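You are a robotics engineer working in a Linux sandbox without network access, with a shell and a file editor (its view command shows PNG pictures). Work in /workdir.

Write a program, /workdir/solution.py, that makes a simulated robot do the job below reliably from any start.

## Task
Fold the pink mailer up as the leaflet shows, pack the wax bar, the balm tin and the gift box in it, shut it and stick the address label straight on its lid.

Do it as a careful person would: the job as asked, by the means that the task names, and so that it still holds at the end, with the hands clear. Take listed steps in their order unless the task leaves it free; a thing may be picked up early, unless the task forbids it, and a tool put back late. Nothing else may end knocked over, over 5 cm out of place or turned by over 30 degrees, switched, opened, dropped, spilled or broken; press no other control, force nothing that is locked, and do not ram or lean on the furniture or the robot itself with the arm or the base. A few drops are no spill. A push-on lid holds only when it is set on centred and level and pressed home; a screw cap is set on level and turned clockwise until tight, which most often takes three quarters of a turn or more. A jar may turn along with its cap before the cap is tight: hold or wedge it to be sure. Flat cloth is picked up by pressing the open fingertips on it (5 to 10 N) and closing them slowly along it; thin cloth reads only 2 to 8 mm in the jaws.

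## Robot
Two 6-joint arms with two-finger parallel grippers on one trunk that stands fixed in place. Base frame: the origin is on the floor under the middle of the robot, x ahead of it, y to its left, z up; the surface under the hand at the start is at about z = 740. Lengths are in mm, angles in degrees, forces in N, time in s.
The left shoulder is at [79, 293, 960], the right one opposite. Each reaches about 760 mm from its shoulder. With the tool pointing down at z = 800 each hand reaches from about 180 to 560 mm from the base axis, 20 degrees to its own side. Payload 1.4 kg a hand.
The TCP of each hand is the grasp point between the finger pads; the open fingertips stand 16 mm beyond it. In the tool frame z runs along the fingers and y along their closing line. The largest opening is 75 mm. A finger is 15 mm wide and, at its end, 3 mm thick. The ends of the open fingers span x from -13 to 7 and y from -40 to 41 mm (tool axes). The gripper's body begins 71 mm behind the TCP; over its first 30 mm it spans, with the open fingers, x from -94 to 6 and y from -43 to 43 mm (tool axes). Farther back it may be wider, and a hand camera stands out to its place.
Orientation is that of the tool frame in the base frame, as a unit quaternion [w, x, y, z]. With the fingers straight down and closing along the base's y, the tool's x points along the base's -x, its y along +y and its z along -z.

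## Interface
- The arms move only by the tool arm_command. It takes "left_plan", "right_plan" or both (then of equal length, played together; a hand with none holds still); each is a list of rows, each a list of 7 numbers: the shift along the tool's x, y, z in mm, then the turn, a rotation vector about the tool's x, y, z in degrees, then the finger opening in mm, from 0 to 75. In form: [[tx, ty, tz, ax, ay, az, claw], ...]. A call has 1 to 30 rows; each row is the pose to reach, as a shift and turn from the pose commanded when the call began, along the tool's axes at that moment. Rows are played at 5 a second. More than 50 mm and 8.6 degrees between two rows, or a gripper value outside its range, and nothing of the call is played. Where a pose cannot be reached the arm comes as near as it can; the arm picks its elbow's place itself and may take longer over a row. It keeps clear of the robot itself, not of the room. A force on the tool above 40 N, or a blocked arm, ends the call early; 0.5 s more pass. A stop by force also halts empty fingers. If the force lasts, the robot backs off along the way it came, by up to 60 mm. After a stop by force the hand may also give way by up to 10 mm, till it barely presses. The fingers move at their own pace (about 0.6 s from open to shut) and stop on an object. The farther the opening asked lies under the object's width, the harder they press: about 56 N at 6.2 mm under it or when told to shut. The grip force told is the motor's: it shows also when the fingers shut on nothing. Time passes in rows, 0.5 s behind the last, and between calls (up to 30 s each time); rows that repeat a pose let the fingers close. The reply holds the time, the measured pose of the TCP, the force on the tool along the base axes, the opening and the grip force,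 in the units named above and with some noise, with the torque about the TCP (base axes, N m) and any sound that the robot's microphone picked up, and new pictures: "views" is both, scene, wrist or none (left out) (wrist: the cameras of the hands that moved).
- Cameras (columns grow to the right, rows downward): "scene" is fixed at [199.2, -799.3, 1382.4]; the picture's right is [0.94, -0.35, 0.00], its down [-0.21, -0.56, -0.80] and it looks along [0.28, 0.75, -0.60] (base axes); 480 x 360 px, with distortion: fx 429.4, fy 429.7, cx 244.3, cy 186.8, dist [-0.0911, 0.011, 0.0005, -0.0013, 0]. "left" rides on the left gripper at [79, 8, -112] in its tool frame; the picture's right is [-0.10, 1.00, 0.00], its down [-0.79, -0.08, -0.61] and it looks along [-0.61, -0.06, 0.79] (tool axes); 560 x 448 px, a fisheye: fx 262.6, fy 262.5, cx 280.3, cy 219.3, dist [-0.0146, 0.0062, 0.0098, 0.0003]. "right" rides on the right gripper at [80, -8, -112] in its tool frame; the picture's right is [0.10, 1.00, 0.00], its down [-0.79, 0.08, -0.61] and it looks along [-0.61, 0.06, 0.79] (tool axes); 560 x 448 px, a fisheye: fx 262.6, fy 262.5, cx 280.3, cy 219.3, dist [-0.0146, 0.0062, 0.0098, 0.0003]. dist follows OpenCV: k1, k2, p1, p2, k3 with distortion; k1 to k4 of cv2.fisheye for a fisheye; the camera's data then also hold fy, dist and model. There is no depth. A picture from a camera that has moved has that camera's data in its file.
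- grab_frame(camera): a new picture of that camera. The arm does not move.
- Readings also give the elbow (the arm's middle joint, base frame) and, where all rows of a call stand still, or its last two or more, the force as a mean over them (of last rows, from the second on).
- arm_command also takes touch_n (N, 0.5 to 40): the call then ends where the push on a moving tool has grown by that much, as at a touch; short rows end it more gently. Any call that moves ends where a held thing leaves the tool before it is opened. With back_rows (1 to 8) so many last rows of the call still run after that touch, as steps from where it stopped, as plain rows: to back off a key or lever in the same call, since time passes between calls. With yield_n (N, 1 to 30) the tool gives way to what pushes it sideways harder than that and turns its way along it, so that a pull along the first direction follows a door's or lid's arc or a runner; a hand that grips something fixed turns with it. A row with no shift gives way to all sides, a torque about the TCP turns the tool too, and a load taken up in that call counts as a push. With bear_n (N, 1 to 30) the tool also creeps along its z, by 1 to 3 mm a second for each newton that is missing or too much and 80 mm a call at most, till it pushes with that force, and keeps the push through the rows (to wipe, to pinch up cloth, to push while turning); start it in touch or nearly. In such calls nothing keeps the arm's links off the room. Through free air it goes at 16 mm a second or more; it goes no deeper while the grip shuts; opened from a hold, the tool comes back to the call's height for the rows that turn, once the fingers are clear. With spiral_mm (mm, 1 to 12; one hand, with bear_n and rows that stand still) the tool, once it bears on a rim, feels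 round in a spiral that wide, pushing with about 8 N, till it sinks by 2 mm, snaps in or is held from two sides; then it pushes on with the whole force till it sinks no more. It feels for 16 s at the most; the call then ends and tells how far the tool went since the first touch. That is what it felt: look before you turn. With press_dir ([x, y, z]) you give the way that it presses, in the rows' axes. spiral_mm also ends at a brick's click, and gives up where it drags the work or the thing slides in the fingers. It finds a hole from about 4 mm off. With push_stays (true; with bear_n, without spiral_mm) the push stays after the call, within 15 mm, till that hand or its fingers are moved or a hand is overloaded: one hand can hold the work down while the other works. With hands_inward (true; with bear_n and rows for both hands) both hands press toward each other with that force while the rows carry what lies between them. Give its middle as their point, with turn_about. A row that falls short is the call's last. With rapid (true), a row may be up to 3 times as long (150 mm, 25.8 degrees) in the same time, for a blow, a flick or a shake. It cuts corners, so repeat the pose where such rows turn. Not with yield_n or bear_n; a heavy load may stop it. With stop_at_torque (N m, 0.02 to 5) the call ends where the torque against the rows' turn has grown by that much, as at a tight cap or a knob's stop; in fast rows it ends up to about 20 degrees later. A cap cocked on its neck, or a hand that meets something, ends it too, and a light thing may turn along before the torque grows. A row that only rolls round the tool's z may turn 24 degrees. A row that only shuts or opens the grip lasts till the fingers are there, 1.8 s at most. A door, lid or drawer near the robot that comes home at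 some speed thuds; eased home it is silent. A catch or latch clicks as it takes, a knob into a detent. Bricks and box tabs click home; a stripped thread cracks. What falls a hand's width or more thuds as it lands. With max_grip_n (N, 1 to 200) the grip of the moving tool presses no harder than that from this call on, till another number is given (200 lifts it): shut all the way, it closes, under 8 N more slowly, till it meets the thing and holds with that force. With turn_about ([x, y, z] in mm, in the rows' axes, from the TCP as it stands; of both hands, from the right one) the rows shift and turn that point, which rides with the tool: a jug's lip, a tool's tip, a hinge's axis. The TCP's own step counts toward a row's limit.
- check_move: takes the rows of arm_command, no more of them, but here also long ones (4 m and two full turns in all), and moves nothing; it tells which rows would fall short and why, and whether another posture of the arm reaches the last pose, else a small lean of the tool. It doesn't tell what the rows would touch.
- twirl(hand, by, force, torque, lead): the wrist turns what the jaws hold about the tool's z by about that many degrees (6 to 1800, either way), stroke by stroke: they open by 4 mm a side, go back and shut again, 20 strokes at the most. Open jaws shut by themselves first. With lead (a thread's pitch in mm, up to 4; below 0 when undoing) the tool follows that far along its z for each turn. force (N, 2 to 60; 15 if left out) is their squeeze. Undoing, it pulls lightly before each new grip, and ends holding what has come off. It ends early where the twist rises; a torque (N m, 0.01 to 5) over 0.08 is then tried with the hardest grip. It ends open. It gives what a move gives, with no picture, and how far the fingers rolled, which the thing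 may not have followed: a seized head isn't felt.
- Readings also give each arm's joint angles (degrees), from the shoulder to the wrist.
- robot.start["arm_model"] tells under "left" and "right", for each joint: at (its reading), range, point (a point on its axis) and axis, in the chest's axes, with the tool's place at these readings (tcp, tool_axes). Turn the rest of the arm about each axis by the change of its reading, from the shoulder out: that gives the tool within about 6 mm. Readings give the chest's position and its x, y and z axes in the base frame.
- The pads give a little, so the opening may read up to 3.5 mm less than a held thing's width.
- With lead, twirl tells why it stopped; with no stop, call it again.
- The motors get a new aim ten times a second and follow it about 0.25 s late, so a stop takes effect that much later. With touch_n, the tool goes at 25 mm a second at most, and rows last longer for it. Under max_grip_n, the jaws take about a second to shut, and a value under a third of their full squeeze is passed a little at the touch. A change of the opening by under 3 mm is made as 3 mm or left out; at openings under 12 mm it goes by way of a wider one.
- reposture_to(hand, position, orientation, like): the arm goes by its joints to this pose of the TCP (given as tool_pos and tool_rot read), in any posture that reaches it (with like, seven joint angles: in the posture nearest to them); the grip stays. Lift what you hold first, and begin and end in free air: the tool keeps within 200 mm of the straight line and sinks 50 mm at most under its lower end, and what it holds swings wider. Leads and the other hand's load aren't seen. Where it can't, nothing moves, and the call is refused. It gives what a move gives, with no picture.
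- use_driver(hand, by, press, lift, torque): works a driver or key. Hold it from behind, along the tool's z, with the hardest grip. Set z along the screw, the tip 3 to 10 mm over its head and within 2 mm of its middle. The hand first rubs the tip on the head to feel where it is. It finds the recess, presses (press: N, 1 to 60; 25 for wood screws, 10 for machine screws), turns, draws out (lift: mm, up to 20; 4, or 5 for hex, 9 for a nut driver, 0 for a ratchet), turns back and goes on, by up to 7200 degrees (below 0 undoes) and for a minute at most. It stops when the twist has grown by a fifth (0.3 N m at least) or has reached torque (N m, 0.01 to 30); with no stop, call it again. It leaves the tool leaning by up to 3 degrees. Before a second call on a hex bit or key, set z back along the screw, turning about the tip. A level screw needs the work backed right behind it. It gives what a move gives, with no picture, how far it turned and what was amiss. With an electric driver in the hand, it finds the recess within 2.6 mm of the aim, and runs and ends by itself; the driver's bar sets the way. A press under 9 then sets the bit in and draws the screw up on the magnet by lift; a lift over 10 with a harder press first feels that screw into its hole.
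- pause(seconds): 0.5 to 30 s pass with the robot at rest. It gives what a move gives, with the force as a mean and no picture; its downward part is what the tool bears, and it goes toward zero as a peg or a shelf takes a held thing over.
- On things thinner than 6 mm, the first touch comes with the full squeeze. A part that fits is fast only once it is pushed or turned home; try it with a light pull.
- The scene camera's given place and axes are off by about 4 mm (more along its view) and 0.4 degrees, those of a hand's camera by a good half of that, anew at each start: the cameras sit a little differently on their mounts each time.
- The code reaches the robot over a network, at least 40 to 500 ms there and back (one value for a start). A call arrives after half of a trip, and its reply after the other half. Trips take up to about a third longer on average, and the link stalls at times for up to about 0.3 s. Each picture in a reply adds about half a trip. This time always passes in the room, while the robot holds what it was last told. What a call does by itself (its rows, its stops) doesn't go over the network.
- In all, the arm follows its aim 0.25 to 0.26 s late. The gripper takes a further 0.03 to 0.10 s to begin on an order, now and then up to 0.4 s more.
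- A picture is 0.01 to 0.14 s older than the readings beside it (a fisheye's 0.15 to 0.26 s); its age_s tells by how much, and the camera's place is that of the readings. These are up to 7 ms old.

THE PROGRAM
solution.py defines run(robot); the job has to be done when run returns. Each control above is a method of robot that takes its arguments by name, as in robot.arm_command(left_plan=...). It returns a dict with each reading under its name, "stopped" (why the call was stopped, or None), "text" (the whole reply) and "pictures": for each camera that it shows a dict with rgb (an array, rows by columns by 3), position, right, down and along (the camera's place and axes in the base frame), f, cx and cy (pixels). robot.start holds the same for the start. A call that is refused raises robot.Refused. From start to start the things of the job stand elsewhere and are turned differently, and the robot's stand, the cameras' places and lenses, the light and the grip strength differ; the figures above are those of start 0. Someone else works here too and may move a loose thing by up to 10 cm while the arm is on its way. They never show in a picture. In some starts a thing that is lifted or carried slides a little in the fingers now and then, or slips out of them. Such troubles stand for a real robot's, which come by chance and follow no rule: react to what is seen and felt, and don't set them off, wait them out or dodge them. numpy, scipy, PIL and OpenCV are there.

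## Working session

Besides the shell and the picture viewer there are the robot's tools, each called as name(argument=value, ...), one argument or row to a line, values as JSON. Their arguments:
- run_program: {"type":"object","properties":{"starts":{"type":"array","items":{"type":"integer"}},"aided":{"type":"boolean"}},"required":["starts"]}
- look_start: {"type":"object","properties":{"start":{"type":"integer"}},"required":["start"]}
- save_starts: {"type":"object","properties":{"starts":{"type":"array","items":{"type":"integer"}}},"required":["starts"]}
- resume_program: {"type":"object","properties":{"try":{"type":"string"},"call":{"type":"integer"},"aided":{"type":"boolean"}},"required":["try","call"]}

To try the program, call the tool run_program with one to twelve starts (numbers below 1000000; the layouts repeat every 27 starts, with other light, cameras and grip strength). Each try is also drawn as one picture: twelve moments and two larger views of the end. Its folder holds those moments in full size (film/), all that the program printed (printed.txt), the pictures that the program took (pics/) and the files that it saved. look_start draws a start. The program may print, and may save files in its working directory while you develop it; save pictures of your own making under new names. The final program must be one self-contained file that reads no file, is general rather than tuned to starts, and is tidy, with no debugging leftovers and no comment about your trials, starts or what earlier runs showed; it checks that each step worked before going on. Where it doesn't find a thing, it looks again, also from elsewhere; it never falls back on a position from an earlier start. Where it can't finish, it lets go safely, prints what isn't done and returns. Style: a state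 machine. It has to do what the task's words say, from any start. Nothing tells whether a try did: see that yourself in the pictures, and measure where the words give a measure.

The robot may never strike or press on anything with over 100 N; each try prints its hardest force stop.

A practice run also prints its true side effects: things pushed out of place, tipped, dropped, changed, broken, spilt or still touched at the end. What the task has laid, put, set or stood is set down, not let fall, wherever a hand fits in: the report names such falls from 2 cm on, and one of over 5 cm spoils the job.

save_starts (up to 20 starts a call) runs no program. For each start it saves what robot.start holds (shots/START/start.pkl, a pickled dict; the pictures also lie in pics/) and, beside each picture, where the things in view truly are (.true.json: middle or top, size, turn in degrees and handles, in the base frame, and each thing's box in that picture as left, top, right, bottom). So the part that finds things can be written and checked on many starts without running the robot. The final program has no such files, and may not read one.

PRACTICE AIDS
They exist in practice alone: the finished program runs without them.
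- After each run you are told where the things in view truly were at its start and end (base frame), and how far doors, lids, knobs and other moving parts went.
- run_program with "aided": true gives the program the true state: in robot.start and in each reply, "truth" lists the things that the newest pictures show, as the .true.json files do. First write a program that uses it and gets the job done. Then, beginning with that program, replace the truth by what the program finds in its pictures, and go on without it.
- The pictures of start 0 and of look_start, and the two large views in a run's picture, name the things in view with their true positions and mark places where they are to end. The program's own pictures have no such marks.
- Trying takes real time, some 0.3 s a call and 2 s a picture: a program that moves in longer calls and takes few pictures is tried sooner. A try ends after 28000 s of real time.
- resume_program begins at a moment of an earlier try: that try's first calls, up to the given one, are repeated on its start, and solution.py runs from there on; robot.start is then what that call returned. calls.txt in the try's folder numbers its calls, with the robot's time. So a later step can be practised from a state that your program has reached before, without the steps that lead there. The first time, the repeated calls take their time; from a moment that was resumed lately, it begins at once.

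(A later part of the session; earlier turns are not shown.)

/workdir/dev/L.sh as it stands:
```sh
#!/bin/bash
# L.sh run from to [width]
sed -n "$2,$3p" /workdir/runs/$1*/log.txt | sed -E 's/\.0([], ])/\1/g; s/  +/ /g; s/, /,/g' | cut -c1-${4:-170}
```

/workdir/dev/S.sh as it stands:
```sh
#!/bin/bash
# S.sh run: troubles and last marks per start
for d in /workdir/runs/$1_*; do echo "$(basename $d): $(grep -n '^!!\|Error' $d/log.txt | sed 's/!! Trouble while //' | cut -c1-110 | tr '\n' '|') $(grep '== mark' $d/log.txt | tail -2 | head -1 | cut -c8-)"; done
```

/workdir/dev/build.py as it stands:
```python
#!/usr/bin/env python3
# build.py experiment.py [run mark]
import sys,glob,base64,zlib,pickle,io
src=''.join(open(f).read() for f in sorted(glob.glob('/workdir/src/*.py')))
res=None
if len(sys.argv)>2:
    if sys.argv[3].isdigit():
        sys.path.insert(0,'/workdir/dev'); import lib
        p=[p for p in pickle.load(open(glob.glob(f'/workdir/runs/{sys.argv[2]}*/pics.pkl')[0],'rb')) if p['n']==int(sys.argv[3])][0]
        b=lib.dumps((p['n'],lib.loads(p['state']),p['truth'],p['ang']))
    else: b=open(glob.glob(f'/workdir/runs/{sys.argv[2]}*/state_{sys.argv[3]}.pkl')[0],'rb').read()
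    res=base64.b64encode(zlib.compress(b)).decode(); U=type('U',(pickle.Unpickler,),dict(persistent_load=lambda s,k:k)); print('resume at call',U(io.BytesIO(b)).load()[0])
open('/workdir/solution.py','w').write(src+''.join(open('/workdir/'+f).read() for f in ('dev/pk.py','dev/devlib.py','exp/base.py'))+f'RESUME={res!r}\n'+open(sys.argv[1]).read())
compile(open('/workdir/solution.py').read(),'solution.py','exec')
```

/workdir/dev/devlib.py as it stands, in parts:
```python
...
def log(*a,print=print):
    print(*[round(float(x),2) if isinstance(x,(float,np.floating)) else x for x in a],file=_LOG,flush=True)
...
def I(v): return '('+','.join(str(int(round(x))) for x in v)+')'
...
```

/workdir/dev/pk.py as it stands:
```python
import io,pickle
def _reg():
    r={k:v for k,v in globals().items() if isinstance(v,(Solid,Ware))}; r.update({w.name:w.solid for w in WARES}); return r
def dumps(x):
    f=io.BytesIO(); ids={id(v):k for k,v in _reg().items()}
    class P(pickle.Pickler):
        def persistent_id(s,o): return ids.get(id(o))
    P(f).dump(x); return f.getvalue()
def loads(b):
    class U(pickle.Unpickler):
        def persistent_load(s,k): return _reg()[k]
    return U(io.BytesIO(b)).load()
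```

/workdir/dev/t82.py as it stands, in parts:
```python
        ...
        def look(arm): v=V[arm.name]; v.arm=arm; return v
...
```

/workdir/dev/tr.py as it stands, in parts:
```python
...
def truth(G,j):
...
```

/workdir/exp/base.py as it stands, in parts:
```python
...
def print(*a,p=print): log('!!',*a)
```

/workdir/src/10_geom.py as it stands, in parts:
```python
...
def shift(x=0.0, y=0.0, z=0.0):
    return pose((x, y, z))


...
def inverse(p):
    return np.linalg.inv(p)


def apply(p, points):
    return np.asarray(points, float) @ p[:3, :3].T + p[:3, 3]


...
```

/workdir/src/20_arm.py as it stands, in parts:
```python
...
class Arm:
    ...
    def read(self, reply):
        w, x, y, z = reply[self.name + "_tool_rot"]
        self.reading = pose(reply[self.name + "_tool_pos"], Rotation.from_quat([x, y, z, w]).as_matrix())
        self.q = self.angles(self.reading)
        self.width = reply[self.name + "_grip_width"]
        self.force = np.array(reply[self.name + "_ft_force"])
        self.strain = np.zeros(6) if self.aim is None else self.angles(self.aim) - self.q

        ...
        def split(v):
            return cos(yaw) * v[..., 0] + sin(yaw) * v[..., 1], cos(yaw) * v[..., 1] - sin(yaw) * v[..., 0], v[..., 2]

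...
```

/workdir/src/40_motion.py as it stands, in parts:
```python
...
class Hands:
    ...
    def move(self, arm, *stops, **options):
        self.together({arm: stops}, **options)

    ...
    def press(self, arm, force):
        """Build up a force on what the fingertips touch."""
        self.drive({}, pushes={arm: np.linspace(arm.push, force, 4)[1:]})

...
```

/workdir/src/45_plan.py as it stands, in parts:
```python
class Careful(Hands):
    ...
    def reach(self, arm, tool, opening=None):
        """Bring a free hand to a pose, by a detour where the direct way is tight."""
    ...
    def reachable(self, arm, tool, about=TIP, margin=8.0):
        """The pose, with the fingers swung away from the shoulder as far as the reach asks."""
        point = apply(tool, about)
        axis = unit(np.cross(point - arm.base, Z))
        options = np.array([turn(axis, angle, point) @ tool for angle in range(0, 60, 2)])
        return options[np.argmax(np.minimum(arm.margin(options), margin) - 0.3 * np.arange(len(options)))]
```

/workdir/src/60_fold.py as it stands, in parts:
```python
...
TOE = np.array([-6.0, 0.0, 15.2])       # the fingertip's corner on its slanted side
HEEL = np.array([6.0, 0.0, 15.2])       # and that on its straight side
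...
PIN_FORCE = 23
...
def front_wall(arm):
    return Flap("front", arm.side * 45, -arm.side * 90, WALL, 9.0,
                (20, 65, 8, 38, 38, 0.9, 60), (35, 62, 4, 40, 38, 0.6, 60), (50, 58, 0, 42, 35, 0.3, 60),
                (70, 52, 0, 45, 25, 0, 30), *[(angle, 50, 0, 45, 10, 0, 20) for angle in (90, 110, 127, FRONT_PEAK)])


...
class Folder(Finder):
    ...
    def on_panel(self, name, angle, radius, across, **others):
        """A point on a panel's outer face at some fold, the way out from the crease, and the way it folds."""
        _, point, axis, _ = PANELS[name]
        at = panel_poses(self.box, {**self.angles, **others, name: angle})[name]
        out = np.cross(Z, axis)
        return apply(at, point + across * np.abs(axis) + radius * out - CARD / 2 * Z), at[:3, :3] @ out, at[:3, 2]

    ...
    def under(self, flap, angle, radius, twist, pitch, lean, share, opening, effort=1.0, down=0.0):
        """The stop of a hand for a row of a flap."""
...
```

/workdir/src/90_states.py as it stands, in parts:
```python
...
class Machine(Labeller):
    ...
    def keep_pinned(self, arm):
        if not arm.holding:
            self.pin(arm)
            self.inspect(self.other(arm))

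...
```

```bash
cd /workdir && dev/S.sh 125; dev/L.sh 125_start103 1 14; echo; dev/L.sh 125_start21 9 34; echo; dev/L.sh 125_start24 9 34
```

```text
125_start103: 13:placing the blank: there is no room for the right hand.|17:placing the blank: there is no room for the right hand.|21:placing the blank: there is no room for the right hand.|22:!! Not done: placing the blank, and the steps after it.|  None 51 t 94.7
125_start116: 30:folding the right ears: the right front ear stands at -0 degrees.|37:folding the right ears: the right front ear stands at 12 degrees.|  None 516 t 1374.6
125_start133: 126:packing: the balm tin has been moved.|220:sticking the label on: the label is not in the hand.|229:taking the label: the label has been moved.|233:taking the label: the label is not to be seen on its feeder.|237:taking the label: the label is not to be seen on its feeder.|238:!! Not done: taking the label, and the steps after it.|  None 578 t 1422.2
125_start138:   None 525 t 1377.8
125_start150:   None 514 t 1287.2
125_start154: 151:packing: the balm tin has been moved.|  None 609 t 1297.5
125_start20: 126:packing: the gift box has been moved.|  None 491 t 1137.3
125_start21: 24:raising the front wall: the front has slipped off the finger.|42:raising the front wall: the front has slipped off the finger.|73:raising the front wall: the front has slipped off the finger.|74:!! Not done: raising the front wall, and the steps after it.|  None 183 t 379.4
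125_start23:   None 524 t 1292.8
125_start24: 19:raising the front wall: the front stands at 45 degrees.|31:folding the right ears: the right front ear stands at -0 degrees.|38:folding the right ears: the right front ear stands at -0 degrees.|45:folding the right ears: the right front ear stands at -1 degrees.|46:!! Not done: folding the right ears, and the steps after it.|  None 131 t 312.6
125_start26:   None 501 t 1238.2
blank [ 354. -144. 740.] 33 0.86
calibrated 18 1.01 [ 361.2 -143.2 740. ] 37.44 [1.5 2.6 0. 0. 0. 0.3]
stand [ 725.2 -181.5] -6 0.54
== mark finding_the_other_things 46 t 75.8
 at wax (307,202,4) 0.92 0.97
 at balm (247,272,4) 0.88 1.0
 at gift (366,136,4) 0.98 1.0
 at label (-88,-307,75) 0 0.99
== mark placing_the_blank 50 t 89.9
 (0,0,0) [(-15,'joint',3,6)]
 (0,0,80) [(-51,'joint',3,9)]

!! Trouble while placing the blank: there is no room for the right hand.
 (0,0,0) [(-15,'joint',3,6)]

== mark placing_the_blank 50 t 85.1
[54] seen (405,-128,22) [-0.6 0.2 -0. ] sh1.00 
 place [ 410. -114. 0. -21. 8.]
[58] ('steer',[3.4,1.4,-7],[-3.7,0.2,-7]) [409,-118,741] 5 0 | l (62,143,3) (-1,2,-2) F(-4,1,6) w0 r (-48,-116,5) (-4,3,0) F(4,-1,6) w0
[59] ('steer',[3.5,1.4,-6.8],[-3.4,0.1,-7.2]) | l (62,143,3) (-1,3,-2) F(-3,0,6) w0 r (-48,-115,5) (-4,3,0) F(3,0,6) w0
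[60] ('steer',[3.6,1.3,-6.6],[-3.1,-0.1,-7.3]) | l (63,143,4) (-1,2,-1) F(-2,-1,5) w0 r (-48,-116,5) (-4,3,0) F(2,0,5) w0
[61] ('steer',[3.6,1.1,-6.5],[-2.7,-0.2,-7.5]) [410,-119,742] 4 0 | l (72,139,4) (8,-2,-1) F(0,-1,0) w0 r (-48,-115,5) (-4,4,0) F(2,1,3) w0
[61] dragged |
[67] seen (409,-118,4) [-0.6 0.2 -0.1] sh0.99 
 place [ 410. -114. 0. 8. 8.]
== mark raising_the_front_wall 67 t 124.0
[73] seen (410,-117,4) [ 0.4 0.8 -0.2] sh1.00 
[78] ('toe',1,3.2,-0.2) [410,-119,741] 4 0 | l (46,33,1) (-3,-2,-7) F(5,-2,23) w60 r (-96,-55,2) (-4,1,-2) F(-8,0,-1) w60
[80] under [413,-119,741] 6 0 | r (-27,-49,75) (67,-3,52) F(0,0,-1) w60

!! Trouble while raising the front wall: the front has slipped off the finger.
[87] seen (414,-118,6) [ 1.4 -0. -0.1] sh1.00 
== mark raising_the_front_wall+ 87 t 169.8
== mark placing_the_blank+ 89 t 176.2
[92] seen (414,-119,6) [ 1.2 -0.3 0. ] sh1.00 
 place [ 420. -146. 0. 9. 2.]
[96] ('steer',[2.3,-2.9,-7],[-1.1,-3.5,-7]) [418,-142,741] 1 0 | l (21,104,3) (2,-7,-2) F(-3,5,6) w0 r (-13,-171,5) (-1,-4,0) F(2,3,6) w0
[97] ('steer',[2,-2.2,-6.3],[-1,-3.1,-6.9]) | l (21,105,4) (3,-7,-1) F(-3,1,4) w0 r (-13,-172,5) (-1,-5,0) F(2,1,6) w0
[98] ('steer',[1.7,-1.6,-5.7],[-1,-2.6,-6.8]) | l (21,104,4) (3,-8,-1) F(0,-3,2) w0 r (-13,-171,5) (-1,-4,0) F(2,-1,5) w0
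[99] ('steer',[1.4,-1,-5.1],[-1,-2.2,-6.8]) | l (21,103,4) (3,-8,-1) F(2,-3,2) w0 r (-13,-171,5) (-2,-4,0) F(0,-1,6) w0
[99] dragged |

== mark placing_the_blank 50 t 89.8
[54] seen (388,-11,-7) [-0.1 0.5 -0.1] sh0.99 
 place [410. -2. 0. 9. 18.]
== mark raising_the_front_wall 54 t 98.9
[59] seen (389,-10,-7) [ 0.7 1.9 -0.2] sh0.99 
[64] ('toe',0.5,1,0.5) [388,-10,741] -7 0 | l (50,33,4) (0,-1,-4) F(6,1,24) w59 r (-93,-59,3) (-1,-4,0) F(-8,-2,-1) w61
[66] under [389,-11,741] -6 0 front=6.9 | r (-94,-52,21) (1,-6,-1) F(-12,-4,6) w61
[67] over [399,-12,741] -1 0 front=84.7 | l (56,35,8) (6,2,0) F(2,-4,16) w59 r (-34,-56,17) (-29,-6,-12) F(-6,-1,3) w21
[74] seen (401,-13,0) [1.6 0.7 0.2] sh1.00 front=45/45

!! Trouble while raising the front wall: the front stands at 45 degrees.
[77] seen (401,-12,0) [ 1.5 1. -0.2] sh1.00 
== mark raising_the_front_wall+ 77 t 154.4
[82] ('toe',0.3,-40.7,6.1) [400,-12,741] 0 0 front=59.1 | l (47,34,3) (5,3,-5) F(7,0,24) w59 r (-53,-48,13) (39,7,10) F(-5,0,-3) w60
[84] under [399,-12,741] 0 0 front=63.2 | r (-54,-43,52) (40,3,30) F(-3,-1,0) w60
[85] over [401,-12,741] 1 0 front=143.6 LFE=-18 RFE=-18 | l (49,33,8) (7,3,0) F(2,-3,18) w59 r (-6,-50,38) (0,0,10) F(-5,-4,12) w21
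[93] seen (403,-11,1) [1.7 1.7 0.1] sh0.99 front=91/89 LFE=0/-26 RFE=-1/-26
== mark folding_the_right_ears 93 t 198.0
 place [420. -18. 0. 18. 18.]
[97] swept front=89.2 LFE=-26 RFE=-26 | r (-31,-47,31) (-9,7,-1) F(-1,-1,1) w24
[103] seen (402,-11,0) [ 0.4 1.7 -0.3] sh0.99 LFE=0/-26 RFE=-0/-26

!! Trouble while folding the right ears: the right front ear stands at -0 degrees.
[105] seen (402,-11,0) [ 0.4 1.6 -0.3] sh0.99 LFE=0/-26 RFE=-0/-26
== mark folding_the_right_ears+ 105 t 232.3
 place [420. -26. 0. 18. 18.]
```

```bash
cd /workdir && dev/L.sh 125_start21 35 74 150 | grep -v steer; echo; dev/L.sh 125_start133 210 236 170; cat src/45_plan.py
```

```text
[105] seen (418,-141,1) [ 0.4 0.6 -0.1] sh0.99 
 place [ 420. -146. 0. 8. 2.]
== mark raising_the_front_wall++ 105 t 209.2
[110] seen (418,-140,1) [ 0.7 1.4 -0.2] sh0.99 
[115] ('toe',0.9,2.9,-0.2) [418,-142,741] 2 0 | l (47,33,1) (-4,-1,-7) F(5,-2,23) w60 r (-95,-56,2) (-3,-1,-2) F(-10,0,-3) w61
[117] under [422,-143,741] 4 0 | r (-22,-52,81) (72,-6,58) F(-1,1,-1) w60

!! Trouble while raising the front wall: the front has slipped off the finger.
[124] seen (423,-142,4) [ 1.1 0.5 -0.1] sh1.00 
== mark raising_the_front_wall+++ 124 t 253.8
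== mark placing_the_blank++ 126 t 260.4
[129] seen (423,-142,4) [ 0.7 0.3 -0.1] sh0.99 
 place [440. -10. 0. 10. -8.]
 drag (15,120,0) []
 drag (15,140,0) [(3,'plate','o knuckles',1)]
[136] dragged |
[142] seen (422,-61,3) [-0.7 -0.2 -0.2] sh1.00 
[146] seen (423,-62,3) [ 0.4 -0.7 -0.2] sh0.99 
 place [440. -10. 0. 16. -8.]
 drag (15,120,0) []
[153] dragged |
[159] seen (429,-30,3) [-0.5 -0.6 -0.2] sh0.99 
[163] seen (430,-30,3) [ 0.4 -0.8 -0.2] sh0.99 
 place [440. -10. 0. 18. -8.]
== mark raising_the_front_wall++++ 163 t 334.3
 pin (35,90,35) []
[168] seen (431,-30,3) [ 0.6 -0.3 -0.2] sh1.00 
[173] ('toe',1.3,-0.5,0.2) [433,-31,742] 4 0 | l (46,36,0) (-4,2,-7) F(4,0,23) w60 r (-91,-58,3) (0,-3,-1) F(-12,-1,-1) w62
[175] under [436,-32,742] 6 0 front=38.8 | r (-64,-53,43) (30,-7,20) F(-7,-1,-2) w61

!! Trouble while raising the front wall: the front has slipped off the finger.
!! Not done: raising the front wall,and the steps after it.

== mark pressing_the_lid_shut 509 t 1269.2
== mark taking_the_label 509 t 1269.2
 at label (34,-304,75) 0 0.97 [1.8 2.6 0.4 0.3] 0
 at label (32,-304,76) 0 0.92 [-0.9 2.3 0.7 0.5] 0
[514] under | l (-22,152,176) (1,-1,1) F(0,1,0) w75 r (5,-301,83) (0,1,-2) F(-1,1,-2) w30
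[515] gripped | r (12,-302,99) (6,0,14) F(1,0,0) w0
== mark sticking_the_label_on 517 t 1299.7
[521] seen (430,-31,4) [ 0.4 -0.7 -0. ] sh0.97 
 at label (13,-17,112) [ 8.5 4.7 -0.2 -0.5 -0.7 -8.9] 0.28 [ 2.8 7.7 -0.6 -10.8] 43

!! Trouble while sticking the label on: the label is not in the hand.
[534] seen (428,-30,3) [-1.4 0.3 -0.3] sh0.90 tuck=100
== mark sticking_the_label_on+ 534 t 1331.8
 at label (5,-44,65) [ 1. -21.8 -0.1 0. -0. 2.2] 0.07 [ 53.3 105.6 -66.6 18.5] 94
== mark taking_the_label+ 536 t 1331.8
 at label (72,-250,75) 0 0.47 [ 50.4 24.6 -76. -5.6] 86
 take_label (20,-90) []
 at label (51,-237,75) 0 0.12 [ 5.3 2.3 23.9 -3.9] 70

!! Trouble while taking the label: the label has been moved.
[547] seen (427,-30,4) [-1.9 0.1 -0.3] sh0.96 
== mark taking_the_label++ 547 t 1356.1

!! Trouble while taking the label: the label is not to be seen on its feeder.
[564] seen (427,-30,4) [-2.4 0.2 -0.3] sh0.97 
== mark taking_the_label+++ 564 t 1391.5



class Careful(Hands):
    """Chooses among ways by how clear they keep of the room, the mailer and the other arm."""

    AMPLE = 12.0

    def __init__(self, robot):
        super().__init__(robot)
        self.box = None         # the mailer's frame
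        self.angles = {}        # its folds
        self.things = {}        # placed solids of what else is on the table

    def other(self, arm):
        return self.left if arm is self.right else self.right

    def leeway(self, arm, stops, beat=-np.inf):
        """The least room (mm) at any of the stops; the search ends once it is down to `beat`."""
        other, least = self.other(arm), self.AMPLE
        for margin in arm.margin([stop.tool for stop in stops]):
            least = min(least, 3 * (margin - 3))
        partner = arm_solids(other, other.goal, other.opening)
        opening, angles = arm.opening, dict(self.angles)
        for stop in stops:
            if least <= beat:
                break
            opening = opening if stop.opening is None else stop.opening
            angles.update(stop.angles)
            solids, boards = arm_solids(arm, stop.tool, opening), mailer_solids(self.box, angles)
            fingers = {name: solids.pop(name) for name in list(solids) if name.startswith(("tip", "finger"))}
            standing = {name: board for name, board in boards.items()
                        if name not in stop.angles and apply(board[1], board[0].middle)[2] > TABLE_Z + 5}
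            least = gap({**solids, **fingers}, {**partner, **PLATFORM}, least + 8)[0] - 8
            least = gap(solids, {**boards, **TABLE, **self.things}, least)[0]
            least = gap(fingers, {**standing, **self.things}, least - 6)[0] + 6
        return least

    def roomiest(self, arm, way, *choices, least=-5.0):
        """The choices, preferred ones first, for which way(*choice) leaves the most room."""
        best, most = None, -np.inf
        for choice in itertools.product(*choices):
            room = self.leeway(arm, way(*choice), most + 1)
            if room > most + 1:
                best, most = choice, room
        if most < least:
            raise NoRoom(f"there is no room for the {arm.name} hand")
        return best

    def reach(self, arm, tool, opening=None):
        """Bring a free hand to a pose, by a detour where the direct way is tight."""
        opening = arm.opening if opening is None else opening

        def corners(rise, back, out):
            aside = shift(-back, arm.side * out, rise)
            return [self.reachable(arm, aside @ end) for end in (arm.goal, tool) if rise or back or out] + [tool]

        def way(*detour):
            qs = [arm.wanted, *arm.motor_angles(np.array(corners(*detour)))]
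            return [Stop(arm.true_pose(a + (b - a) * part), opening) for a, b in zip(qs, qs[1:])
                    for part in steps(0, 1, 1 / (np.abs((b - a) / [4, 5, 6, 8, 10, 15]).max() + 1e-6))]

        least = min(self.leeway(arm, [Stop(arm.goal, opening)]), 0) - 5
        for corner in corners(*self.roomiest(arm, way, (0, 60, 130), (0, 60), (0, 80), least=least)):
            self.swing({arm: corner}, {arm: opening})

    def reachable(self, arm, tool, about=TIP, margin=8.0):
        """The pose, with the fingers swung away from the shoulder as far as the reach asks."""
        point = apply(tool, about)
        axis = unit(np.cross(point - arm.base, Z))
        options = np.array([turn(axis, angle, point) @ tool for angle in range(0, 60, 2)])
        return options[np.argmax(np.minimum(arm.margin(options), margin) - 0.3 * np.arange(len(options)))]
```

View /workdir/runs/125_start21/film.png

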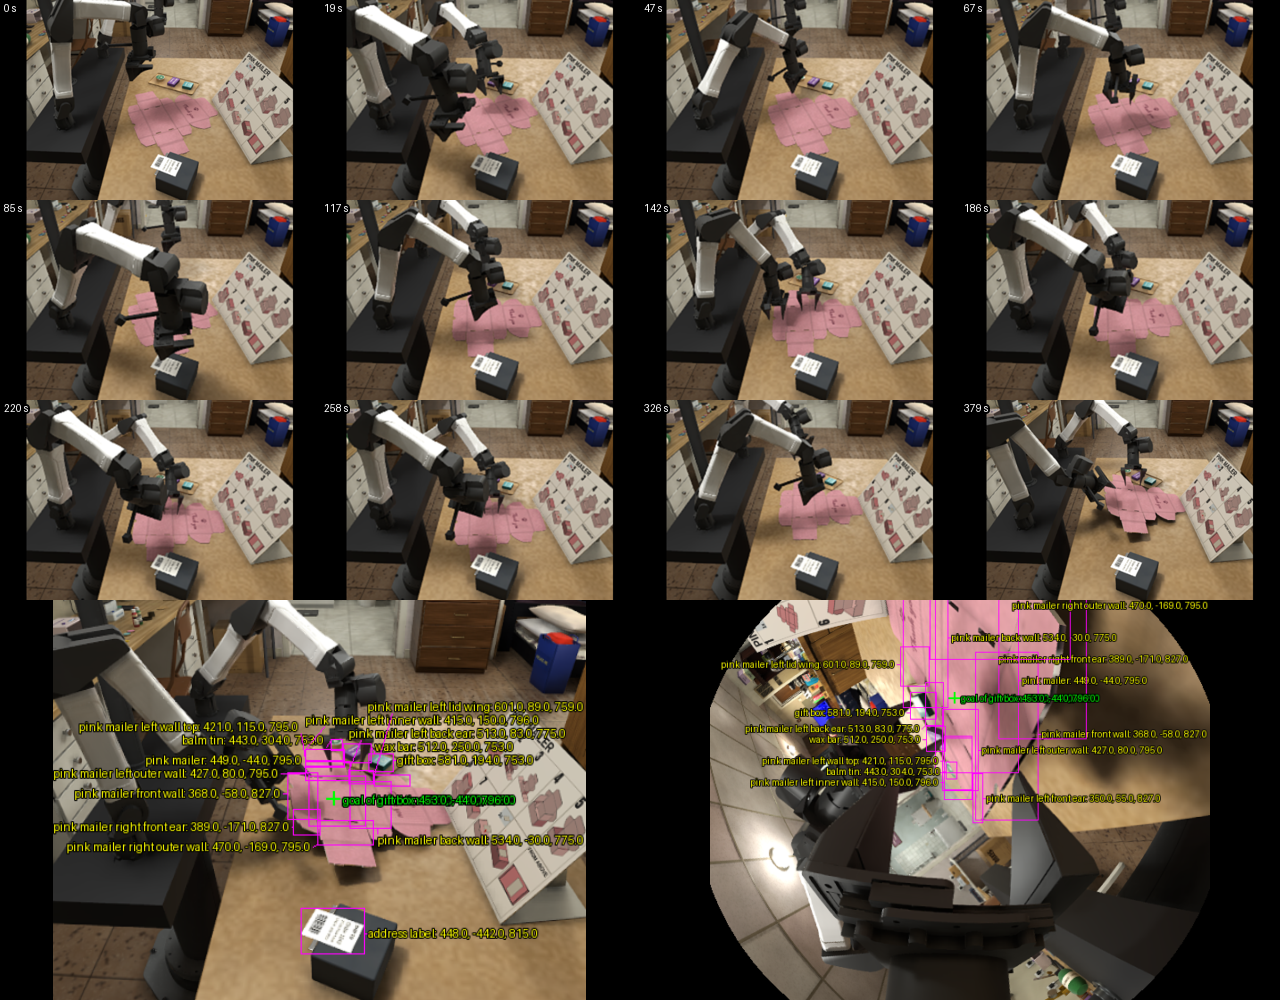

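```bash
cd /workdir && cat > dev/t88.py <<'E'
import glob,sys,re
for r in sys.argv[2:]:
  for d in sorted(glob.glob(f'runs/{r}_*')):
    st=''; out=[]
    for l in open(d+'/log.txt'):
        if l.startswith('== mark'): st=l.split()[2]
        if sys.argv[1] not in st: continue
        h='r' if 'right' in st or 'front' in st else 'l'
        m=re.search(r'\|.* %s (\S+) (\S+) F(\S+)'%h,l); a=re.findall(r'(?:front|[LR]BE|[LR]O)=(\S+)',l)
        if "'toe'" in l and m: out.append('T'+re.search(r"'toe', ([^)]*)",l)[1].replace(' ','')+' F'+m[3])
        elif (' under' in l or ' over' in l) and m: out.append(l.split()[1][0]+' '+(a[0] if a else '-')+' '+m[2]+('F'+m[3])*(' under' in l))
    if out: print(d[5:].replace('_start','/'),*out)
E
python3 dev/t88.py front_wall 117 120 121 125
```

```text
117/10 T1.0,2.4,-1.0 F(-10,0,-1) u 9.0 (1,-4,-1)F(-9,0,-4) o 141.8 (6,0,10)
117/12 T0.6,1.5,-0.3 F(-9,-1,-1) u 10.4 (2,-4,1)F(-8,0,-4) o 140.7 (5,1,10)
117/13 T0.3,0.5,0.3 F(-8,-1,-1) u 7.2 (1,-5,-1)F(-9,-1,0) o 136.8 (6,3,9)
117/14 T0.2,0.4,0.2 F(-7,0,-1) u 10.0 (4,-4,-1)F(-10,-1,3) o 139.8 (1,2,8)
117/15 T0.7,0.4,0.2 F(-10,-1,-1) u 10.1 (6,-7,-2)F(-7,-1,-1) o 140.3 (1,1,7)
117/8 T0.4,1.9,-0.1 F(-9,0,-2) u 12.5 (4,-4,-2)F(-8,0,0) o 141.9 (-2,-1,7)
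120/10 T1.2,3.2,-1.0 F(-9,0,-1) u 11.4 (1,-3,-1)F(-8,-1,-2) o 141.8 (5,0,10)
120/12 T0.9,2.6,0.2 F(-9,0,-1) u 9.6 (1,-4,-1)F(-7,0,-4) o 141.8 (5,0,9)
120/13 T0.2,0.3,0.0 F(-9,-1,-2) u 7.1 (1,-4,-1)F(-9,-1,0) o 139.1 (3,2,9)
120/16 T-0.4,0.1,1.1 F(-9,-2,-1) u 7.8 (2,-7,-1)F(-9,0,-1) o 137.6 (6,2,11)
120/17 T0.7,1.1,0.0 F(-9,0,-1) u 9.2 (1,-5,-2)F(-8,1,-2) o 139.6 (4,0,10)
120/18 T0.7,1.0,0.4 F(-9,-1,-2) u 12.3 (3,-4,0)F(-7,0,-3) o 140.4 (6,1,11)
120/19 T0.2,-0.3,0.8 F(-8,1,0) u 6.9 (1,-6,0)F(-10,-2,1) o 138.5 (4,1,8)
120/8 T0.2,1.1,-0.1 F(-9,-2,-1) u 10.1 (3,-5,-2)F(-11,-2,4) o 140.9 (1,0,8)
121/17 T0.8,1.4,0.1 F(-9,-1,-1) u 9.0 (1,-4,-2)F(-8,0,-3) o 140.9 (4,0,11)
121/19 T0.2,-0.6,1.0 F(-8,-1,-2) u 6.9 (2,-7,0)F(-9,-2,1) o 139.5 (5,2,10)
121/27 T-0.2,0.9,1.4 F(-9,0,-1) u 12.2 (3,-4,0)F(-8,1,-3) o 141.1 (0,0,9)
121/28 T0.6,0.1,1.0 F(-10,-1,-2) u 8.2 (2,-5,-1)F(-8,1,-3) o 140.8 (3,2,11)
121/29 T0.0,-1.5,0.7 F(-9,-2,0) u 11.9 (1,-12,-4)F(-9,-2,0) o 142.8 (-3,1,7)
121/30 T-0.1,0.5,0.3 F(-9,0,-1) u 12.4 (7,-6,0)F(-7,0,-3) o 140.8 (-2,1,8)
121/31 T-0.1,2.8,0.4 F(-10,0,0) u 15.1 (8,-6,3)F(-8,0,-3) o 141.2 (1,-2,10)
121/32 T0.7,1.8,0.6 F(-9,0,-1) u 11.0 (3,-3,0)F(-8,0,-3) o 141.5 (5,2,12)
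121/34 T0.7,1.5,-0.1 F(-9,0,-2) u 8.9 (1,-4,0)F(-9,-1,-2) o 141.0 (6,1,13)
121/36 T0.6,1.5,-0.1 F(-9,0,-1) u 9.6 (8,-9,-1)F(-7,0,-2) o 140.1 (3,2,10)
125/116 T0.6,2.2,-0.2 F(-10,0,-1) u 12.8 (4,-3,-1)F(-8,1,-1) o 142.8 (-2,-1,9)
125/133 T0.7,0.5,0.4 F(-8,-1,-1) u 7.3 (1,-5,-2)F(-8,0,-1) o 139.6 (3,1,10)
125/138 T0.5,0.0,0.6 F(-8,-1,-1) u 11.8 (6,-5,0)F(-9,-3,3) o 141.6 (-1,1,8)
125/150 T0.2,0.3,0.0 F(-9,-1,-2) u 12.5 (5,-5,0)F(-7,-1,-2) o 141.4 (0,0,9)
125/154 T-0.3,-0.9,0.3 F(-7,0,-1) u 8.1 (5,-8,-2)F(-7,1,-3) o 140.3 (2,0,9)
125/20 T-0.3,-0.8,0.4 F(-9,0,-1) u 13.4 (8,-6,-1)F(-7,0,-4) o 140.1 (-2,0,7)
125/21 T1.0,3.2,-0.2 F(-8,0,-1) u - (67,-3,52)F(0,0,-1) T0.9,2.9,-0.2 F(-10,0,-3) u - (72,-6,58)F(-1,1,-1) T1.3,-0.5,0.2 F(-12,-1,-1) u 38.8 (30,-7,20)F(-7,-1,-2)
125/23 T0.3,0.2,0.4 F(-9,0,-2) u 12.3 (6,-6,-1)F(-7,0,-2) o 141.0 (1,0,8)
125/24 T0.5,1.0,0.5 F(-8,-2,-1) u 6.9 (1,-6,-1)F(-12,-4,6) o 84.7 (-29,-6,-12) T0.3,-40.7,6.1 F(-5,0,-3) u 63.2 (40,3,30)F(-3,-1,0) o 143.6 (0,0,10)
125/26 T0.4,1.0,-0.3 F(-9,0,-3) u 10.7 (2,-3,-1)F(-8,0,-2) o 141.6 (-1,0,9)
```

```bash
cd /workdir && cat exp/full.py; cat exp/x.py | head -30; sed -n '1,209p' src/20_arm.py | grep -n -A22 "def aims" 
```

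```text
def experiment(j):
    if getattr(j,'state',None):
        first=getattr(j,j.state); j.__class__=type('J',(Job,),dict(finding_the_mailer=lambda s:first))
    j.work()
def exact(j,tag,s='left',pic=0):
    r=j.robot; a=j.right if s=='right' else j.left; B=inverse(j.box)
    if pic: j.look(j.other(a)); j.look(a)
    log(f'[{r.n}]',tag,' '.join(f"{r.ang[k]:.1f}"+('' if k in r.fresh else '?') for k in('front','back',s+' front ear',s+' back ear',s+' outer',s+' top',s+' inner')),apply(B@a.tool,TIP),apply(B@a.tool,PALM),B[:3,:3]@a.force,f'w{a.width:.1f}',j.clicks)
def experiment(j):
    a=j.left
    for sq in (12,7,20):
        j.press(a,-4*Z)
        j.grip(a,0,max_grip_n=sq); exact(j,f'pinch {sq}')
        for f in (14,24,31):
            j.press(a,-f*Z); exact(j,f)
            if j.clicks: return
        for y in (3,-3,0):
            j.press(a,j.along(0,y,-24)); exact(j,f'side {y}')
        j.grip(a,16); exact(j,'open')
        if j.clicks: return
    for w in (11.5,10.5,9.5):
        j.press(a,-4*Z); j.grip(a,16)
        j.grip(a,w,max_grip_n=200); exact(j,f'to {w}')
        j.press(a,-24*Z); exact(j,24)
        if j.clicks: return
199:    def aims(self, q, pushes):
200-        """Motor aims for a run of wanted angles and forces; each joint is led by its friction."""
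201-        q, pushes = np.vstack([self.wanted, q]), np.vstack([self.push, pushes])
202-        loaded = q + np.einsum("nji,ni->nj", self.levers(q), pushes) * (1 + self.FLEX) / self.STIFFNESS
203-        senses = []
204-        for change in np.diff(loaded, axis=0):
205-            self.sense = np.clip(self.sense + change / 0.1, -1, 1)
206-            senses.append(self.sense)
207-        self.wanted, self.push = q[-1], pushes[-1]
208-        lead = self.friction(q[1:]) * (self.drag * senses + self.sag) + self.PLAY * senses
209-        return self.chain(loaded[1:] + lead)[0]
```

```bash
cd /workdir && cat > exp/x.py <<'E'
def ex(j,a,flap,tag):
    r=j.robot; B=inverse(j.box); w=flap.finger*a.width/2*Y; m=r.truth['pink mailer']
    log(f'[{r.n}]',tag,f"{r.ang[flap.name]:.1f}"+('' if flap.name in r.fresh else '?'),'toe',apply(B@a.tool,TOE+w),'goal',apply(B@a.goal,TOE+w),'heel',apply(B@a.tool,HEEL+w),'F',I(B[:3,:3]@a.force),m['centre'][:2],m['yaw'])
def experiment(j):
    j.keep_pinned(j.left); a=j.right; flap=front_wall(a)
    beside = j.under(flap, *flap.landing)
    j.reach(a, j.reachable(a, shift(z=40) @ beside.tool), beside.opening)
    j.move(a, beside, stride=15); j.press(a, -5 * Z)
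    flap.table=float(np.clip(apply(inverse(j.box)@a.tool,TOE+flap.finger*a.width/2*Y)[2],-3,3)); ex(j,a,flap,'land')
    j.press(j.left, 3.5*j.on_panel(flap.name, 0, 0, 0)[1] - PIN_FORCE * Z)
    j.move(a, *[j.under(flap, 0, flap.length - 1, -8, 0, 6, share, 60, down=down) for share, down in ((0.3, 5), (0.6, 5), (0.8, 4.5), (1, 4), (1, 3), (1, 2), (1, 2))], stride=3); ex(j,a,flap,'toe')
    R=np.array([(0,64,-8,0,6,1,60),*flap.lifting,*flap.rows[:3]],float)
    for i in range(len(R)-1):
        for p in ((.25,.5,.75,1) if i<2 else (.5,1)):
            row=R[i]+(R[i+1]-R[i])*p
            j.move(a,j.under(flap,*row,down=2*(1-p)*(i==0)),stride=4,twist=2); ex(j,a,flap,I(row[[0,2,3,4]]))
            if apply(inverse(j.box)@a.tool,TOE)[0]>-45: return
E
python3 dev/build.py exp/x.py 125_start21 raising_the_front_wall
```

```text
resume at call 67
```

resume_program(
  try="125_start21",
  call=67,
  aided=true,
)

```text
start 21: the program ran to its end; ended at 150 s after 13 calls; force stops 0; side effects: order box is still touched; order box back is still touched; picture: runs/126_start21/film.png
truly, at the start (base frame, mm): pink mailer middle [406.0, -129.0, 741.0], turned -68.0 degrees; wax bar middle [484.0, 183.0, 753.0], turned -118.0 degrees; pink mailer inside top [410.0, -127.0, 743.0], turned -68.0 degrees; balm tin middle [405.0, 221.0, 753.0], turned -107.0 degrees; gift box middle [563.0, 145.0, 753.0], turned -111.0 degrees; address label middle [448.0, -442.0, 815.0], turned -113.0 degrees; pink mailer front wall middle [324.0, -162.0, 741.0], turned to 0.0 degrees (shut 90.0, open 0.0); pink mailer left front ear middle [281.0, -56.0, 741.0], turned to -0.0 degrees (shut 90.0, open 0.0); pink mailer left outer wall middle [358.0, -12.0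, 741.0], turned to -0.0 degrees (shut 90.0, open 0.0); pink mailer left wall top middle [344.0, 21.0, 741.0], turned to 0.0 degrees (shut 90.0, open 0.0); pink mailer right front ear middle [369.0, -268.0, 741.0], turned to -0.0 degrees (shut 90.0, open 0.0); pink mailer left inner wall middle [331.0, 54.0, 741.0], turned to 0.0 degrees (shut 90.0, open 0.0); pink mailer back wall middle [488.0, -95.0, 741.0], turned to -0.0 degrees (shut 90.0, open 0.0); pink mailer left back ear middle [443.0, 11.0, 741.0], turned to 0.0 degrees (shut 90.0, open 0.0); pink mailer right outer wall middle [454.0, -245.0, 741.0], turned to -0.0 degrees (shut 90.0, open 0.0); pink mailer right wall top middle [468.0, -278.0, 741.0], turned to 0.0 degrees (shut 90.0, open 0.0)
truly, at the end (base frame, mm): pink mailer middle [414.0, -119.0, 742.0], turned -83.0 degrees; wax bar middle [484.0, 183.0, 753.0], turned -118.0 degrees; pink mailer inside top [418.0, -119.0, 743.0], turned -83.0 degrees; balm tin middle [405.0, 221.0, 753.0], turned -107.0 degrees; gift box middle [563.0, 145.0, 753.0], turned -111.0 degrees; address label middle [448.0, -442.0, 815.0], turned -113.0 degrees; pink mailer back wall middle [503.0, -109.0, 741.0], turned to -0.0 degrees (shut 90.0, open 0.0); pink mailer left back ear middle [487.0, 5.0, 742.0], turned to 0.1 degrees (shut 90.0, open 0.0); pink mailer left outer wall middle [399.0, 6.0, 742.0], turned to 0.0 degrees (shut 90.0, open 0.0); pink mailer front wall middle [326.0, -130.0, 742.0], turned to -0.0 degrees (shut 90.0, open 0.0); pink mailer right outer wall middle [429.0, -245.0, 742.0], turned to 0.0 degrees (shut 90.0, open 0.0); pink mailer right front ear middle [341.0, -244.0, 742.0], turned to 0.0 degrees (shut 90.0, open 0.0); pink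 mailer left wall top middle [395.0, 41.0, 742.0], turned to 0.2 degrees (shut 90.0, open 0.0); pink mailer right wall top middle [433.0, -280.0, 742.0], turned to 0.1 degrees (shut 90.0, open 0.0); pink mailer lid middle [589.0, -99.0, 742.0], turned to 0.0 degrees (shut 90.0, open 0.0); pink mailer left lid wing middle [577.0, 7.0, 742.0], turned to 0.0 degrees (shut 90.0, open 0.0)
truly, parts that move: pink mailer front wall turns from 90 (shut) to 0 (open) degrees: 0 at the start, 0 to 0.5 on the way, -0 at the end; pink mailer left front ear turns from 90 (shut) to 0 (open) degrees: -0 at the start, -0 to -0 on the way, 0 at the end; pink mailer left outer wall turns from 90 (shut) to 0 (open) degrees: -0 at the start, -0 to -0 on the way, 0 at the end; pink mailer left wall top turns from 90 (shut) to 0 (open) degrees: 0 at the start, 0 to 0.2 on the way, 0.2 at the end; pink mailer right front ear turns from 90 (shut) to 0 (open) degrees: -0 at the start, -0 to -0 on the way, 0 at the end; pink mailer left inner wall turns from 90 (shut) to 0 (open) degrees: 0 at the start, 0 to 0 on the way, -0 at the end; pink mailer back wall turns from 90 (shut) to 0 (open) degrees: -0 at the start, -0 to -0 on the way, -0 at the end; pink mailer left back ear turns from 90 (shut) to 0 (open) degrees: 0 at the start, 0 to 0.1 on the way, 0.1 at the end
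```

```bash
cd /workdir && dev/L.sh 126 1 30; python3 dev/build.py exp/x.py 125_start24 raising_the_front_wall
```

```text
[73] seen (410,-117,4) [ 0.5 0.7 -0.3] sh1.00 
[76] land 0 toe [-130.1 -45.4 1.1] goal [-129.3 -45. 0. ] heel [-131.8 -57.3 1.1] F (1,-1,7) [410,-119] -86.0
[78] toe 0 toe [-124.9 -44.6 -0.4] goal [-120.7 -45. 1.1] heel [-126.4 -56.5 -0.5] F (-9,1,-1) [410,-119] -86.0
[79] (1,-8,6,6) 0.5 toe [-119. -46.3 2.1] goal [-121. -45. 2.4] heel [-120.3 -58.2 0.9] F (-7,0,-1) [414,-119] -83.0
[80] (2,-8,12,6) -0 toe [-43. -33.9 26.8] goal [-120.9 -45. 3.7] heel [-43.3 -45.5 23.6] F (1,1,-1) [414,-119] -83.0
== mark end 80 t 149.7
real 31.52 cpu 2.21 pics 2
resume at call 54
```

resume_program(
  try="125_start24",
  call=54,
  aided=true,
)

```text
start 24: the program ran to its end; ended at 150 s after 26 calls; force stops 0; side effects: order box is still touched; order box front is still touched; order box back is still touched; picture: runs/127_start24/film.png
truly, at the start (base frame, mm): pink mailer middle [388.0, -10.0, 741.0], turned -97.0 degrees; wax bar middle [473.0, 311.0, 753.0], turned -97.0 degrees; pink mailer inside top [392.0, -11.0, 743.0], turned -97.0 degrees; balm tin middle [386.0, 317.0, 753.0], turned -86.0 degrees; gift box middle [561.0, 306.0, 753.0], turned -90.0 degrees; address label middle [449.0, -345.0, 815.0], turned -88.0 degrees; pink mailer left inner wall middle [411.0, 185.0, 741.0], turned to 0.0 degrees (shut 90.0, open 0.0); label feeder middle [487.0, -344.0, 777.0], turned -88.0 degrees; pink mailer left front ear middle [314.0, 114.0, 741.0], turned to -0.0 degrees (shut 90.0, open 0.0); pink mailer left wall top middle [407.0, 150.0, 741.0], turned to 0.0 degrees (shut 90.0, open 0.0); pink mailer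 left outer wall middle [403.0, 115.0, 741.0], turned to -0.0 degrees (shut 90.0, open 0.0); order tray middle [473.0, 311.0, 744.0], turned -94.0 degrees; pink mailer left back ear middle [488.0, 94.0, 741.0], turned to 0.0 degrees (shut 90.0, open 0.0); orange t-shirt middle [611.0, -569.0, 770.0], its own corners (two of the hem, then the upper outer ends) [[623.0, -601.0, 749.0], [630.0, -575.0, 741.0], [698.0, -511.0, 741.0], [512.0, -596.0, 742.0]], the middle of its top edge [595.0, -525.0, 742.0], 22% lying open; pink mailer front wall middle [300.0, 0.0, 741.0], turned to 0.0 degrees (shut 90.0, open 0.0); pink mailer right inner wall middle [365.0, -206.0, 741.0], turned to 0.0 degrees (shut 90.0, open 0.0)
truly, at the end (base frame, mm): pink mailer middle [391.0, -12.0, 742.0], turned -95.0 degrees; wax bar middle [473.0, 311.0, 753.0], turned -97.0 degrees; pink mailer inside top [395.0, -12.0, 743.0], turned -95.0 degrees; balm tin middle [386.0, 317.0, 753.0], turned -86.0 degrees; gift box middle [561.0, 306.0, 753.0], turned -90.0 degrees; address label middle [449.0, -345.0, 815.0], turned -88.0 degrees; pink mailer back wall middle [479.0, -20.0, 741.0], turned to 0.3 degrees (shut 90.0, open 0.0); pink mailer right front ear middle [298.0, -120.0, 758.0], turned to -0.0 degrees (shut 90.0, open 0.0); pink mailer front wall middle [307.0, -5.0, 759.0], turned to 30.6 degrees (shut 90.0, open 0.0); pink mailer left back ear middle [488.0, 95.0, 742.0], turned to 0.0 degrees (shut 90.0, open 0.0); pink mailer left outer wall middle [401.0, 113.0, 742.0], turned to 0.1 degrees (shut 90.0, open 0.0); pink mailer right outer wall middle [380.0, -138.0, 742.0], turned to 0.1 degrees (shut 90.0, open 0.0); pink mailer left wall top middle [404.0, 149.0, 742.0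], turned to -0.0 degrees (shut 90.0, open 0.0); pink mailer lid middle [566.0, -27.0, 742.0], turned to 0.0 degrees (shut 90.0, open 0.0); pink mailer left lid wing middle [576.0, 78.0, 742.0], turned to 0.0 degrees (shut 90.0, open 0.0); pink mailer right wall top middle [377.0, -173.0, 742.0], turned to -0.0 degrees (shut 90.0, open 0.0)
truly, parts that move: pink mailer left inner wall turns from 90 (shut) to 0 (open) degrees: 0 at the start, 0 to 0 on the way, 0 at the end; pink mailer left front ear turns from 90 (shut) to 0 (open) degrees: -0 at the start, -0 to -0 on the way, -0 at the end; pink mailer left wall top turns from 90 (shut) to 0 (open) degrees: 0 at the start, 0 to 0 on the way, -0 at the end; pink mailer left outer wall turns from 90 (shut) to 0 (open) degrees: -0 at the start, -0 to 0.1 on the way, 0.1 at the end; pink mailer left back ear turns from 90 (shut) to 0 (open) degrees: 0 at the start, 0 to 0 on the way, 0 at the end; pink mailer front wall turns from 90 (shut) to 0 (open) degrees: 0 at the start, 0 to 30.6 on the way, 30.6 at the end; pink mailer right inner wall turns from 90 (shut) to 0 (open) degrees: 0 at the start, 0 to 0 on the way, 0 at the end; pink mailer right front ear turns from 90 (shut) to 0 (open) degrees: -0 at the start, -0 to -0 on the way, -0 at the end
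```

```bash
cd /workdir && dev/L.sh 127 1 30
```

```text
[59] seen (389,-9,-7) [ 0.6 2.2 -0.3] sh1.00 
[62] land 0 toe [-130. -45.7 0.4] goal [-129.6 -45. -0. ] heel [-131.8 -57.5 0.5] F (1,-1,6) [388,-10] -97.0
[64] toe 0 toe [-122.3 -48.8 0.6] goal [-121.1 -44.9 0.4] heel [-123.8 -60.7 0.7] F (-8,-1,-2) [388,-10] -97.0
[65] (1,-8,6,6) 1.2 toe [-122. -49.5 2. ] goal [-121.5 -44.9 1.6] heel [-123.4 -61.4 1. ] F (-8,2,2) [388,-11] -97.0
[66] (2,-8,12,6) 2.4 toe [-121.5 -50.4 2.9] goal [-121.7 -44.9 2.9] heel [-122.7 -62.1 0.6] F (-7,1,-1) [389,-11] -96.0
[67] (3,-8,19,6) 3.6 toe [-121.3 -51. 3.6] goal [-121.9 -44.9 4.3] heel [-122.4 -62.4 0.1] F (-8,0,0) [389,-11] -96.0
[68] (5,-8,25,6) 4.7 toe [-121.1 -51.4 4.7] goal [-122.1 -44.9 5.6] heel [-122. -62.4 -0. ] F (-9,0,1) [389,-11] -96.0
[69] (5,-8,28,13) 5.3 toe [-121.2 -50.8 5.6] goal [-122. -44.9 6.1] heel [-121.4 -61.7 0.5] F (-7,0,1) [389,-11] -96.0
[70] (6,-8,30,20) 5.8 toe [-120.8 -51. 5.7] goal [-121.9 -44.9 6.6] heel [-120.1 -61.7 0.3] F (-7,0,0) [389,-11] -96.0
[71] (6,-8,32,28) 6.1 toe [-120.6 -50.3 5.8] goal [-121.8 -44.9 7. ] heel [-119.1 -60.9 0.3] F (-9,-1,2) [389,-11] -96.0
[72] (7,-8,35,35) 6.3 toe [-120.5 -50.1 6.2] goal [-121.7 -44.9 7.5] heel [-118. -60.5 0.8] F (-8,-1,2) [389,-11] -96.0
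[73] (7,0,35,35) 6.5 toe [-119.6 -50.5 6.5] goal [-121.7 -45. 7.5] heel [-115.8 -60.4 1. ] F (-9,-1,3) [389,-11] -96.0
[74] (7,8,35,35) 6.8 toe [-120.3 -50.5 6.2] goal [-121.6 -45.1 7.6] heel [-115.3 -59.9 0.6] F (-12,-4,8) [389,-11] -96.0
[75] (13,8,36,36) 10.3 toe [-119.8 -51.6 9.9] goal [-120.6 -45.1 15.1] heel [-114.5 -60.8 4.4] F (-8,0,-2) [389,-11] -96.0
[76] (20,8,38,38) 13.9 toe [-117.3 -53.1 15.1] goal [-118.6 -45.1 22.4] heel [-111.9 -62.2 9.6] F (-7,1,-4) [390,-12] -95.0
[77] (28,6,39,38) 20.3 toe [-114.7 -52.4 23.6] goal [-113.9 -45. 29.6] heel [-109.4 -61.5 17.7] F (-5,2,-4) [391,-12] -95.0
[78] (35,4,40,38) 24 toe [-112.9 -52.3 27.7] goal [-108.5 -45. 36. ] heel [-107.8 -61.4 21.7] F (-6,1,-4) [391,-12] -95.0
[79] (42,2,41,36) 27.4 toe [-111.1 -52.6 30.9] goal [-102.2 -45. 41.1] heel [-106.3 -61.7 24.7] F (-5,1,-3) [391,-12] -95.0
[80] (50,0,42,35) 30.6 toe [-109.3 -52.7 33.7] goal [-95.3 -45. 45.1] heel [-104.9 -61.8 27.1] F (-7,0,-2) [391,-12] -95.0
== mark end 80 t 149.5
real 73.51 cpu 2.22 pics 2
```

```bash
cd /workdir && python3 - <<'E'
s=open('exp/x.py').read()
s=s[:s.index('    j.move(a, *[j.under')]+'''    for share, down in ((0.3, 5), (0.6, 5), (0.8, 4.5), (1, 4), (1, 3), (1, 2), (1, 1),(1,0),(1,-1),(1,-2)):
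        j.move(a,j.under(flap, 0, flap.length - 1, -8, 0, 6, share, 60, down=down),stride=3); ex(j,a,flap,(share,down))
        if (share,down) in((.3,5),(1,2),(1,0)): j.look(a)
'''
open('exp/x.py','w').write(s)
E
python3 dev/build.py exp/x.py 125_start21 raising_the_front_wall
```

```text
resume at call 67
```

resume_program(
  try="125_start21",
  call=67,
  aided=true,
)

```text
start 21: the program ran to its end; ended at 153 s after 23 calls; force stops 0; side effects: order box is still touched; order box front is still touched; order box back is still touched; picture: runs/128_start21/film.png
truly, at the start (base frame, mm): pink mailer middle [406.0, -129.0, 741.0], turned -68.0 degrees; wax bar middle [484.0, 183.0, 753.0], turned -118.0 degrees; pink mailer inside top [410.0, -127.0, 743.0], turned -68.0 degrees; balm tin middle [405.0, 221.0, 753.0], turned -107.0 degrees; gift box middle [563.0, 145.0, 753.0], turned -111.0 degrees; address label middle [448.0, -442.0, 815.0], turned -113.0 degrees; pink mailer front wall middle [324.0, -162.0, 741.0], turned to 0.0 degrees (shut 90.0, open 0.0); pink mailer left front ear middle [281.0, -56.0, 741.0], turned to -0.0 degrees (shut 90.0, open 0.0); pink mailer left outer wall middle [358.0, -12.0, 741.0], turned to -0.0 degrees (shut 90.0, open 0.0); pink mailer left wall top middle [344.0, 21.0, 741.0], turned to 0.0 degrees (shut 90.0, open 0.0); pink mailer right front ear middle [369.0, -268.0, 741.0], turned to -0.0 degrees (shut 90.0, open 0.0); pink mailer left inner wall middle [331.0, 54.0, 741.0], turned to 0.0 degrees (shut 90.0, open 0.0); pink mailer back wall middle [488.0, -95.0, 741.0], turned to -0.0 degrees (shut 90.0, open 0.0); pink mailer left back ear middle [443.0, 11.0, 741.0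], turned to 0.0 degrees (shut 90.0, open 0.0); pink mailer right outer wall middle [454.0, -245.0, 741.0], turned to -0.0 degrees (shut 90.0, open 0.0); pink mailer right wall top middle [468.0, -278.0, 741.0], turned to 0.0 degrees (shut 90.0, open 0.0)
truly, at the end (base frame, mm): pink mailer middle [411.0, -119.0, 742.0], turned -85.0 degrees; wax bar middle [484.0, 183.0, 753.0], turned -118.0 degrees; pink mailer inside top [415.0, -119.0, 743.0], turned -85.0 degrees; balm tin middle [405.0, 221.0, 753.0], turned -107.0 degrees; gift box middle [563.0, 145.0, 753.0], turned -111.0 degrees; address label middle [448.0, -442.0, 815.0], turned -113.0 degrees; pink mailer front wall middle [322.0, -127.0, 742.0], turned to 1.1 degrees (shut 90.0, open 0.0); pink mailer right front ear middle [333.0, -241.0, 742.0], turned to 0.0 degrees (shut 90.0, open 0.0); pink mailer back wall middle [500.0, -111.0, 741.0], turned to -0.0 degrees (shut 90.0, open 0.0); pink mailer left back ear middle [488.0, 3.0, 742.0], turned to 0.0 degrees (shut 90.0, open 0.0); pink mailer left outer wall middle [400.0, 7.0, 742.0], turned to 0.0 degrees (shut 90.0, open 0.0); pink mailer right outer wall middle [422.0, -245.0, 742.0], turned to 0.0 degrees (shut 90.0, open 0.0); pink mailer left wall top middle [397.0, 42.0, 742.0], turned to 0.2 degrees (shut 90.0, open 0.0); pink mailer lid middle [587.0, -104.0, 741.0], turned to 0.0 degrees (shut 90.0, open 0.0); pink mailer left lid wing middle [577.0, 2.0, 742.0], turned to 0.0 degrees (shut 90.0, open 0.0); pink mailer right wall top middle [425.0, -280.0, 742.0], turned to 0.1 degrees (shut 90.0, open 0.0)
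truly, parts that move: pink mailer front wall turns from 90 (shut) to 0 (open) degrees: 0 at the start, 0 to 1.1 on the way, 1.1 at the end; pink mailer left front ear turns from 90 (shut) to 0 (open) degrees: -0 at the start, -0 to -0 on the way, 0 at the end; pink mailer left outer wall turns from 90 (shut) to 0 (open) degrees: -0 at the start, -0 to -0 on the way, 0 at the end; pink mailer left wall top turns from 90 (shut) to 0 (open) degrees: 0 at the start, 0 to 0.2 on the way, 0.2 at the end; pink mailer right front ear turns from 90 (shut) to 0 (open) degrees: -0 at the start, -0 to -0 on the way, 0 at the end; pink mailer left inner wall turns from 90 (shut) to 0 (open) degrees: 0 at the start, 0 to 0 on the way, -0 at the end; pink mailer back wall turns from 90 (shut) to 0 (open) degrees: -0 at the start, -0 to -0 on the way, -0 at the end; pink mailer left back ear turns from 90 (shut) to 0 (open) degrees: 0 at the start, 0 to 0 on the way, 0 at the end
```

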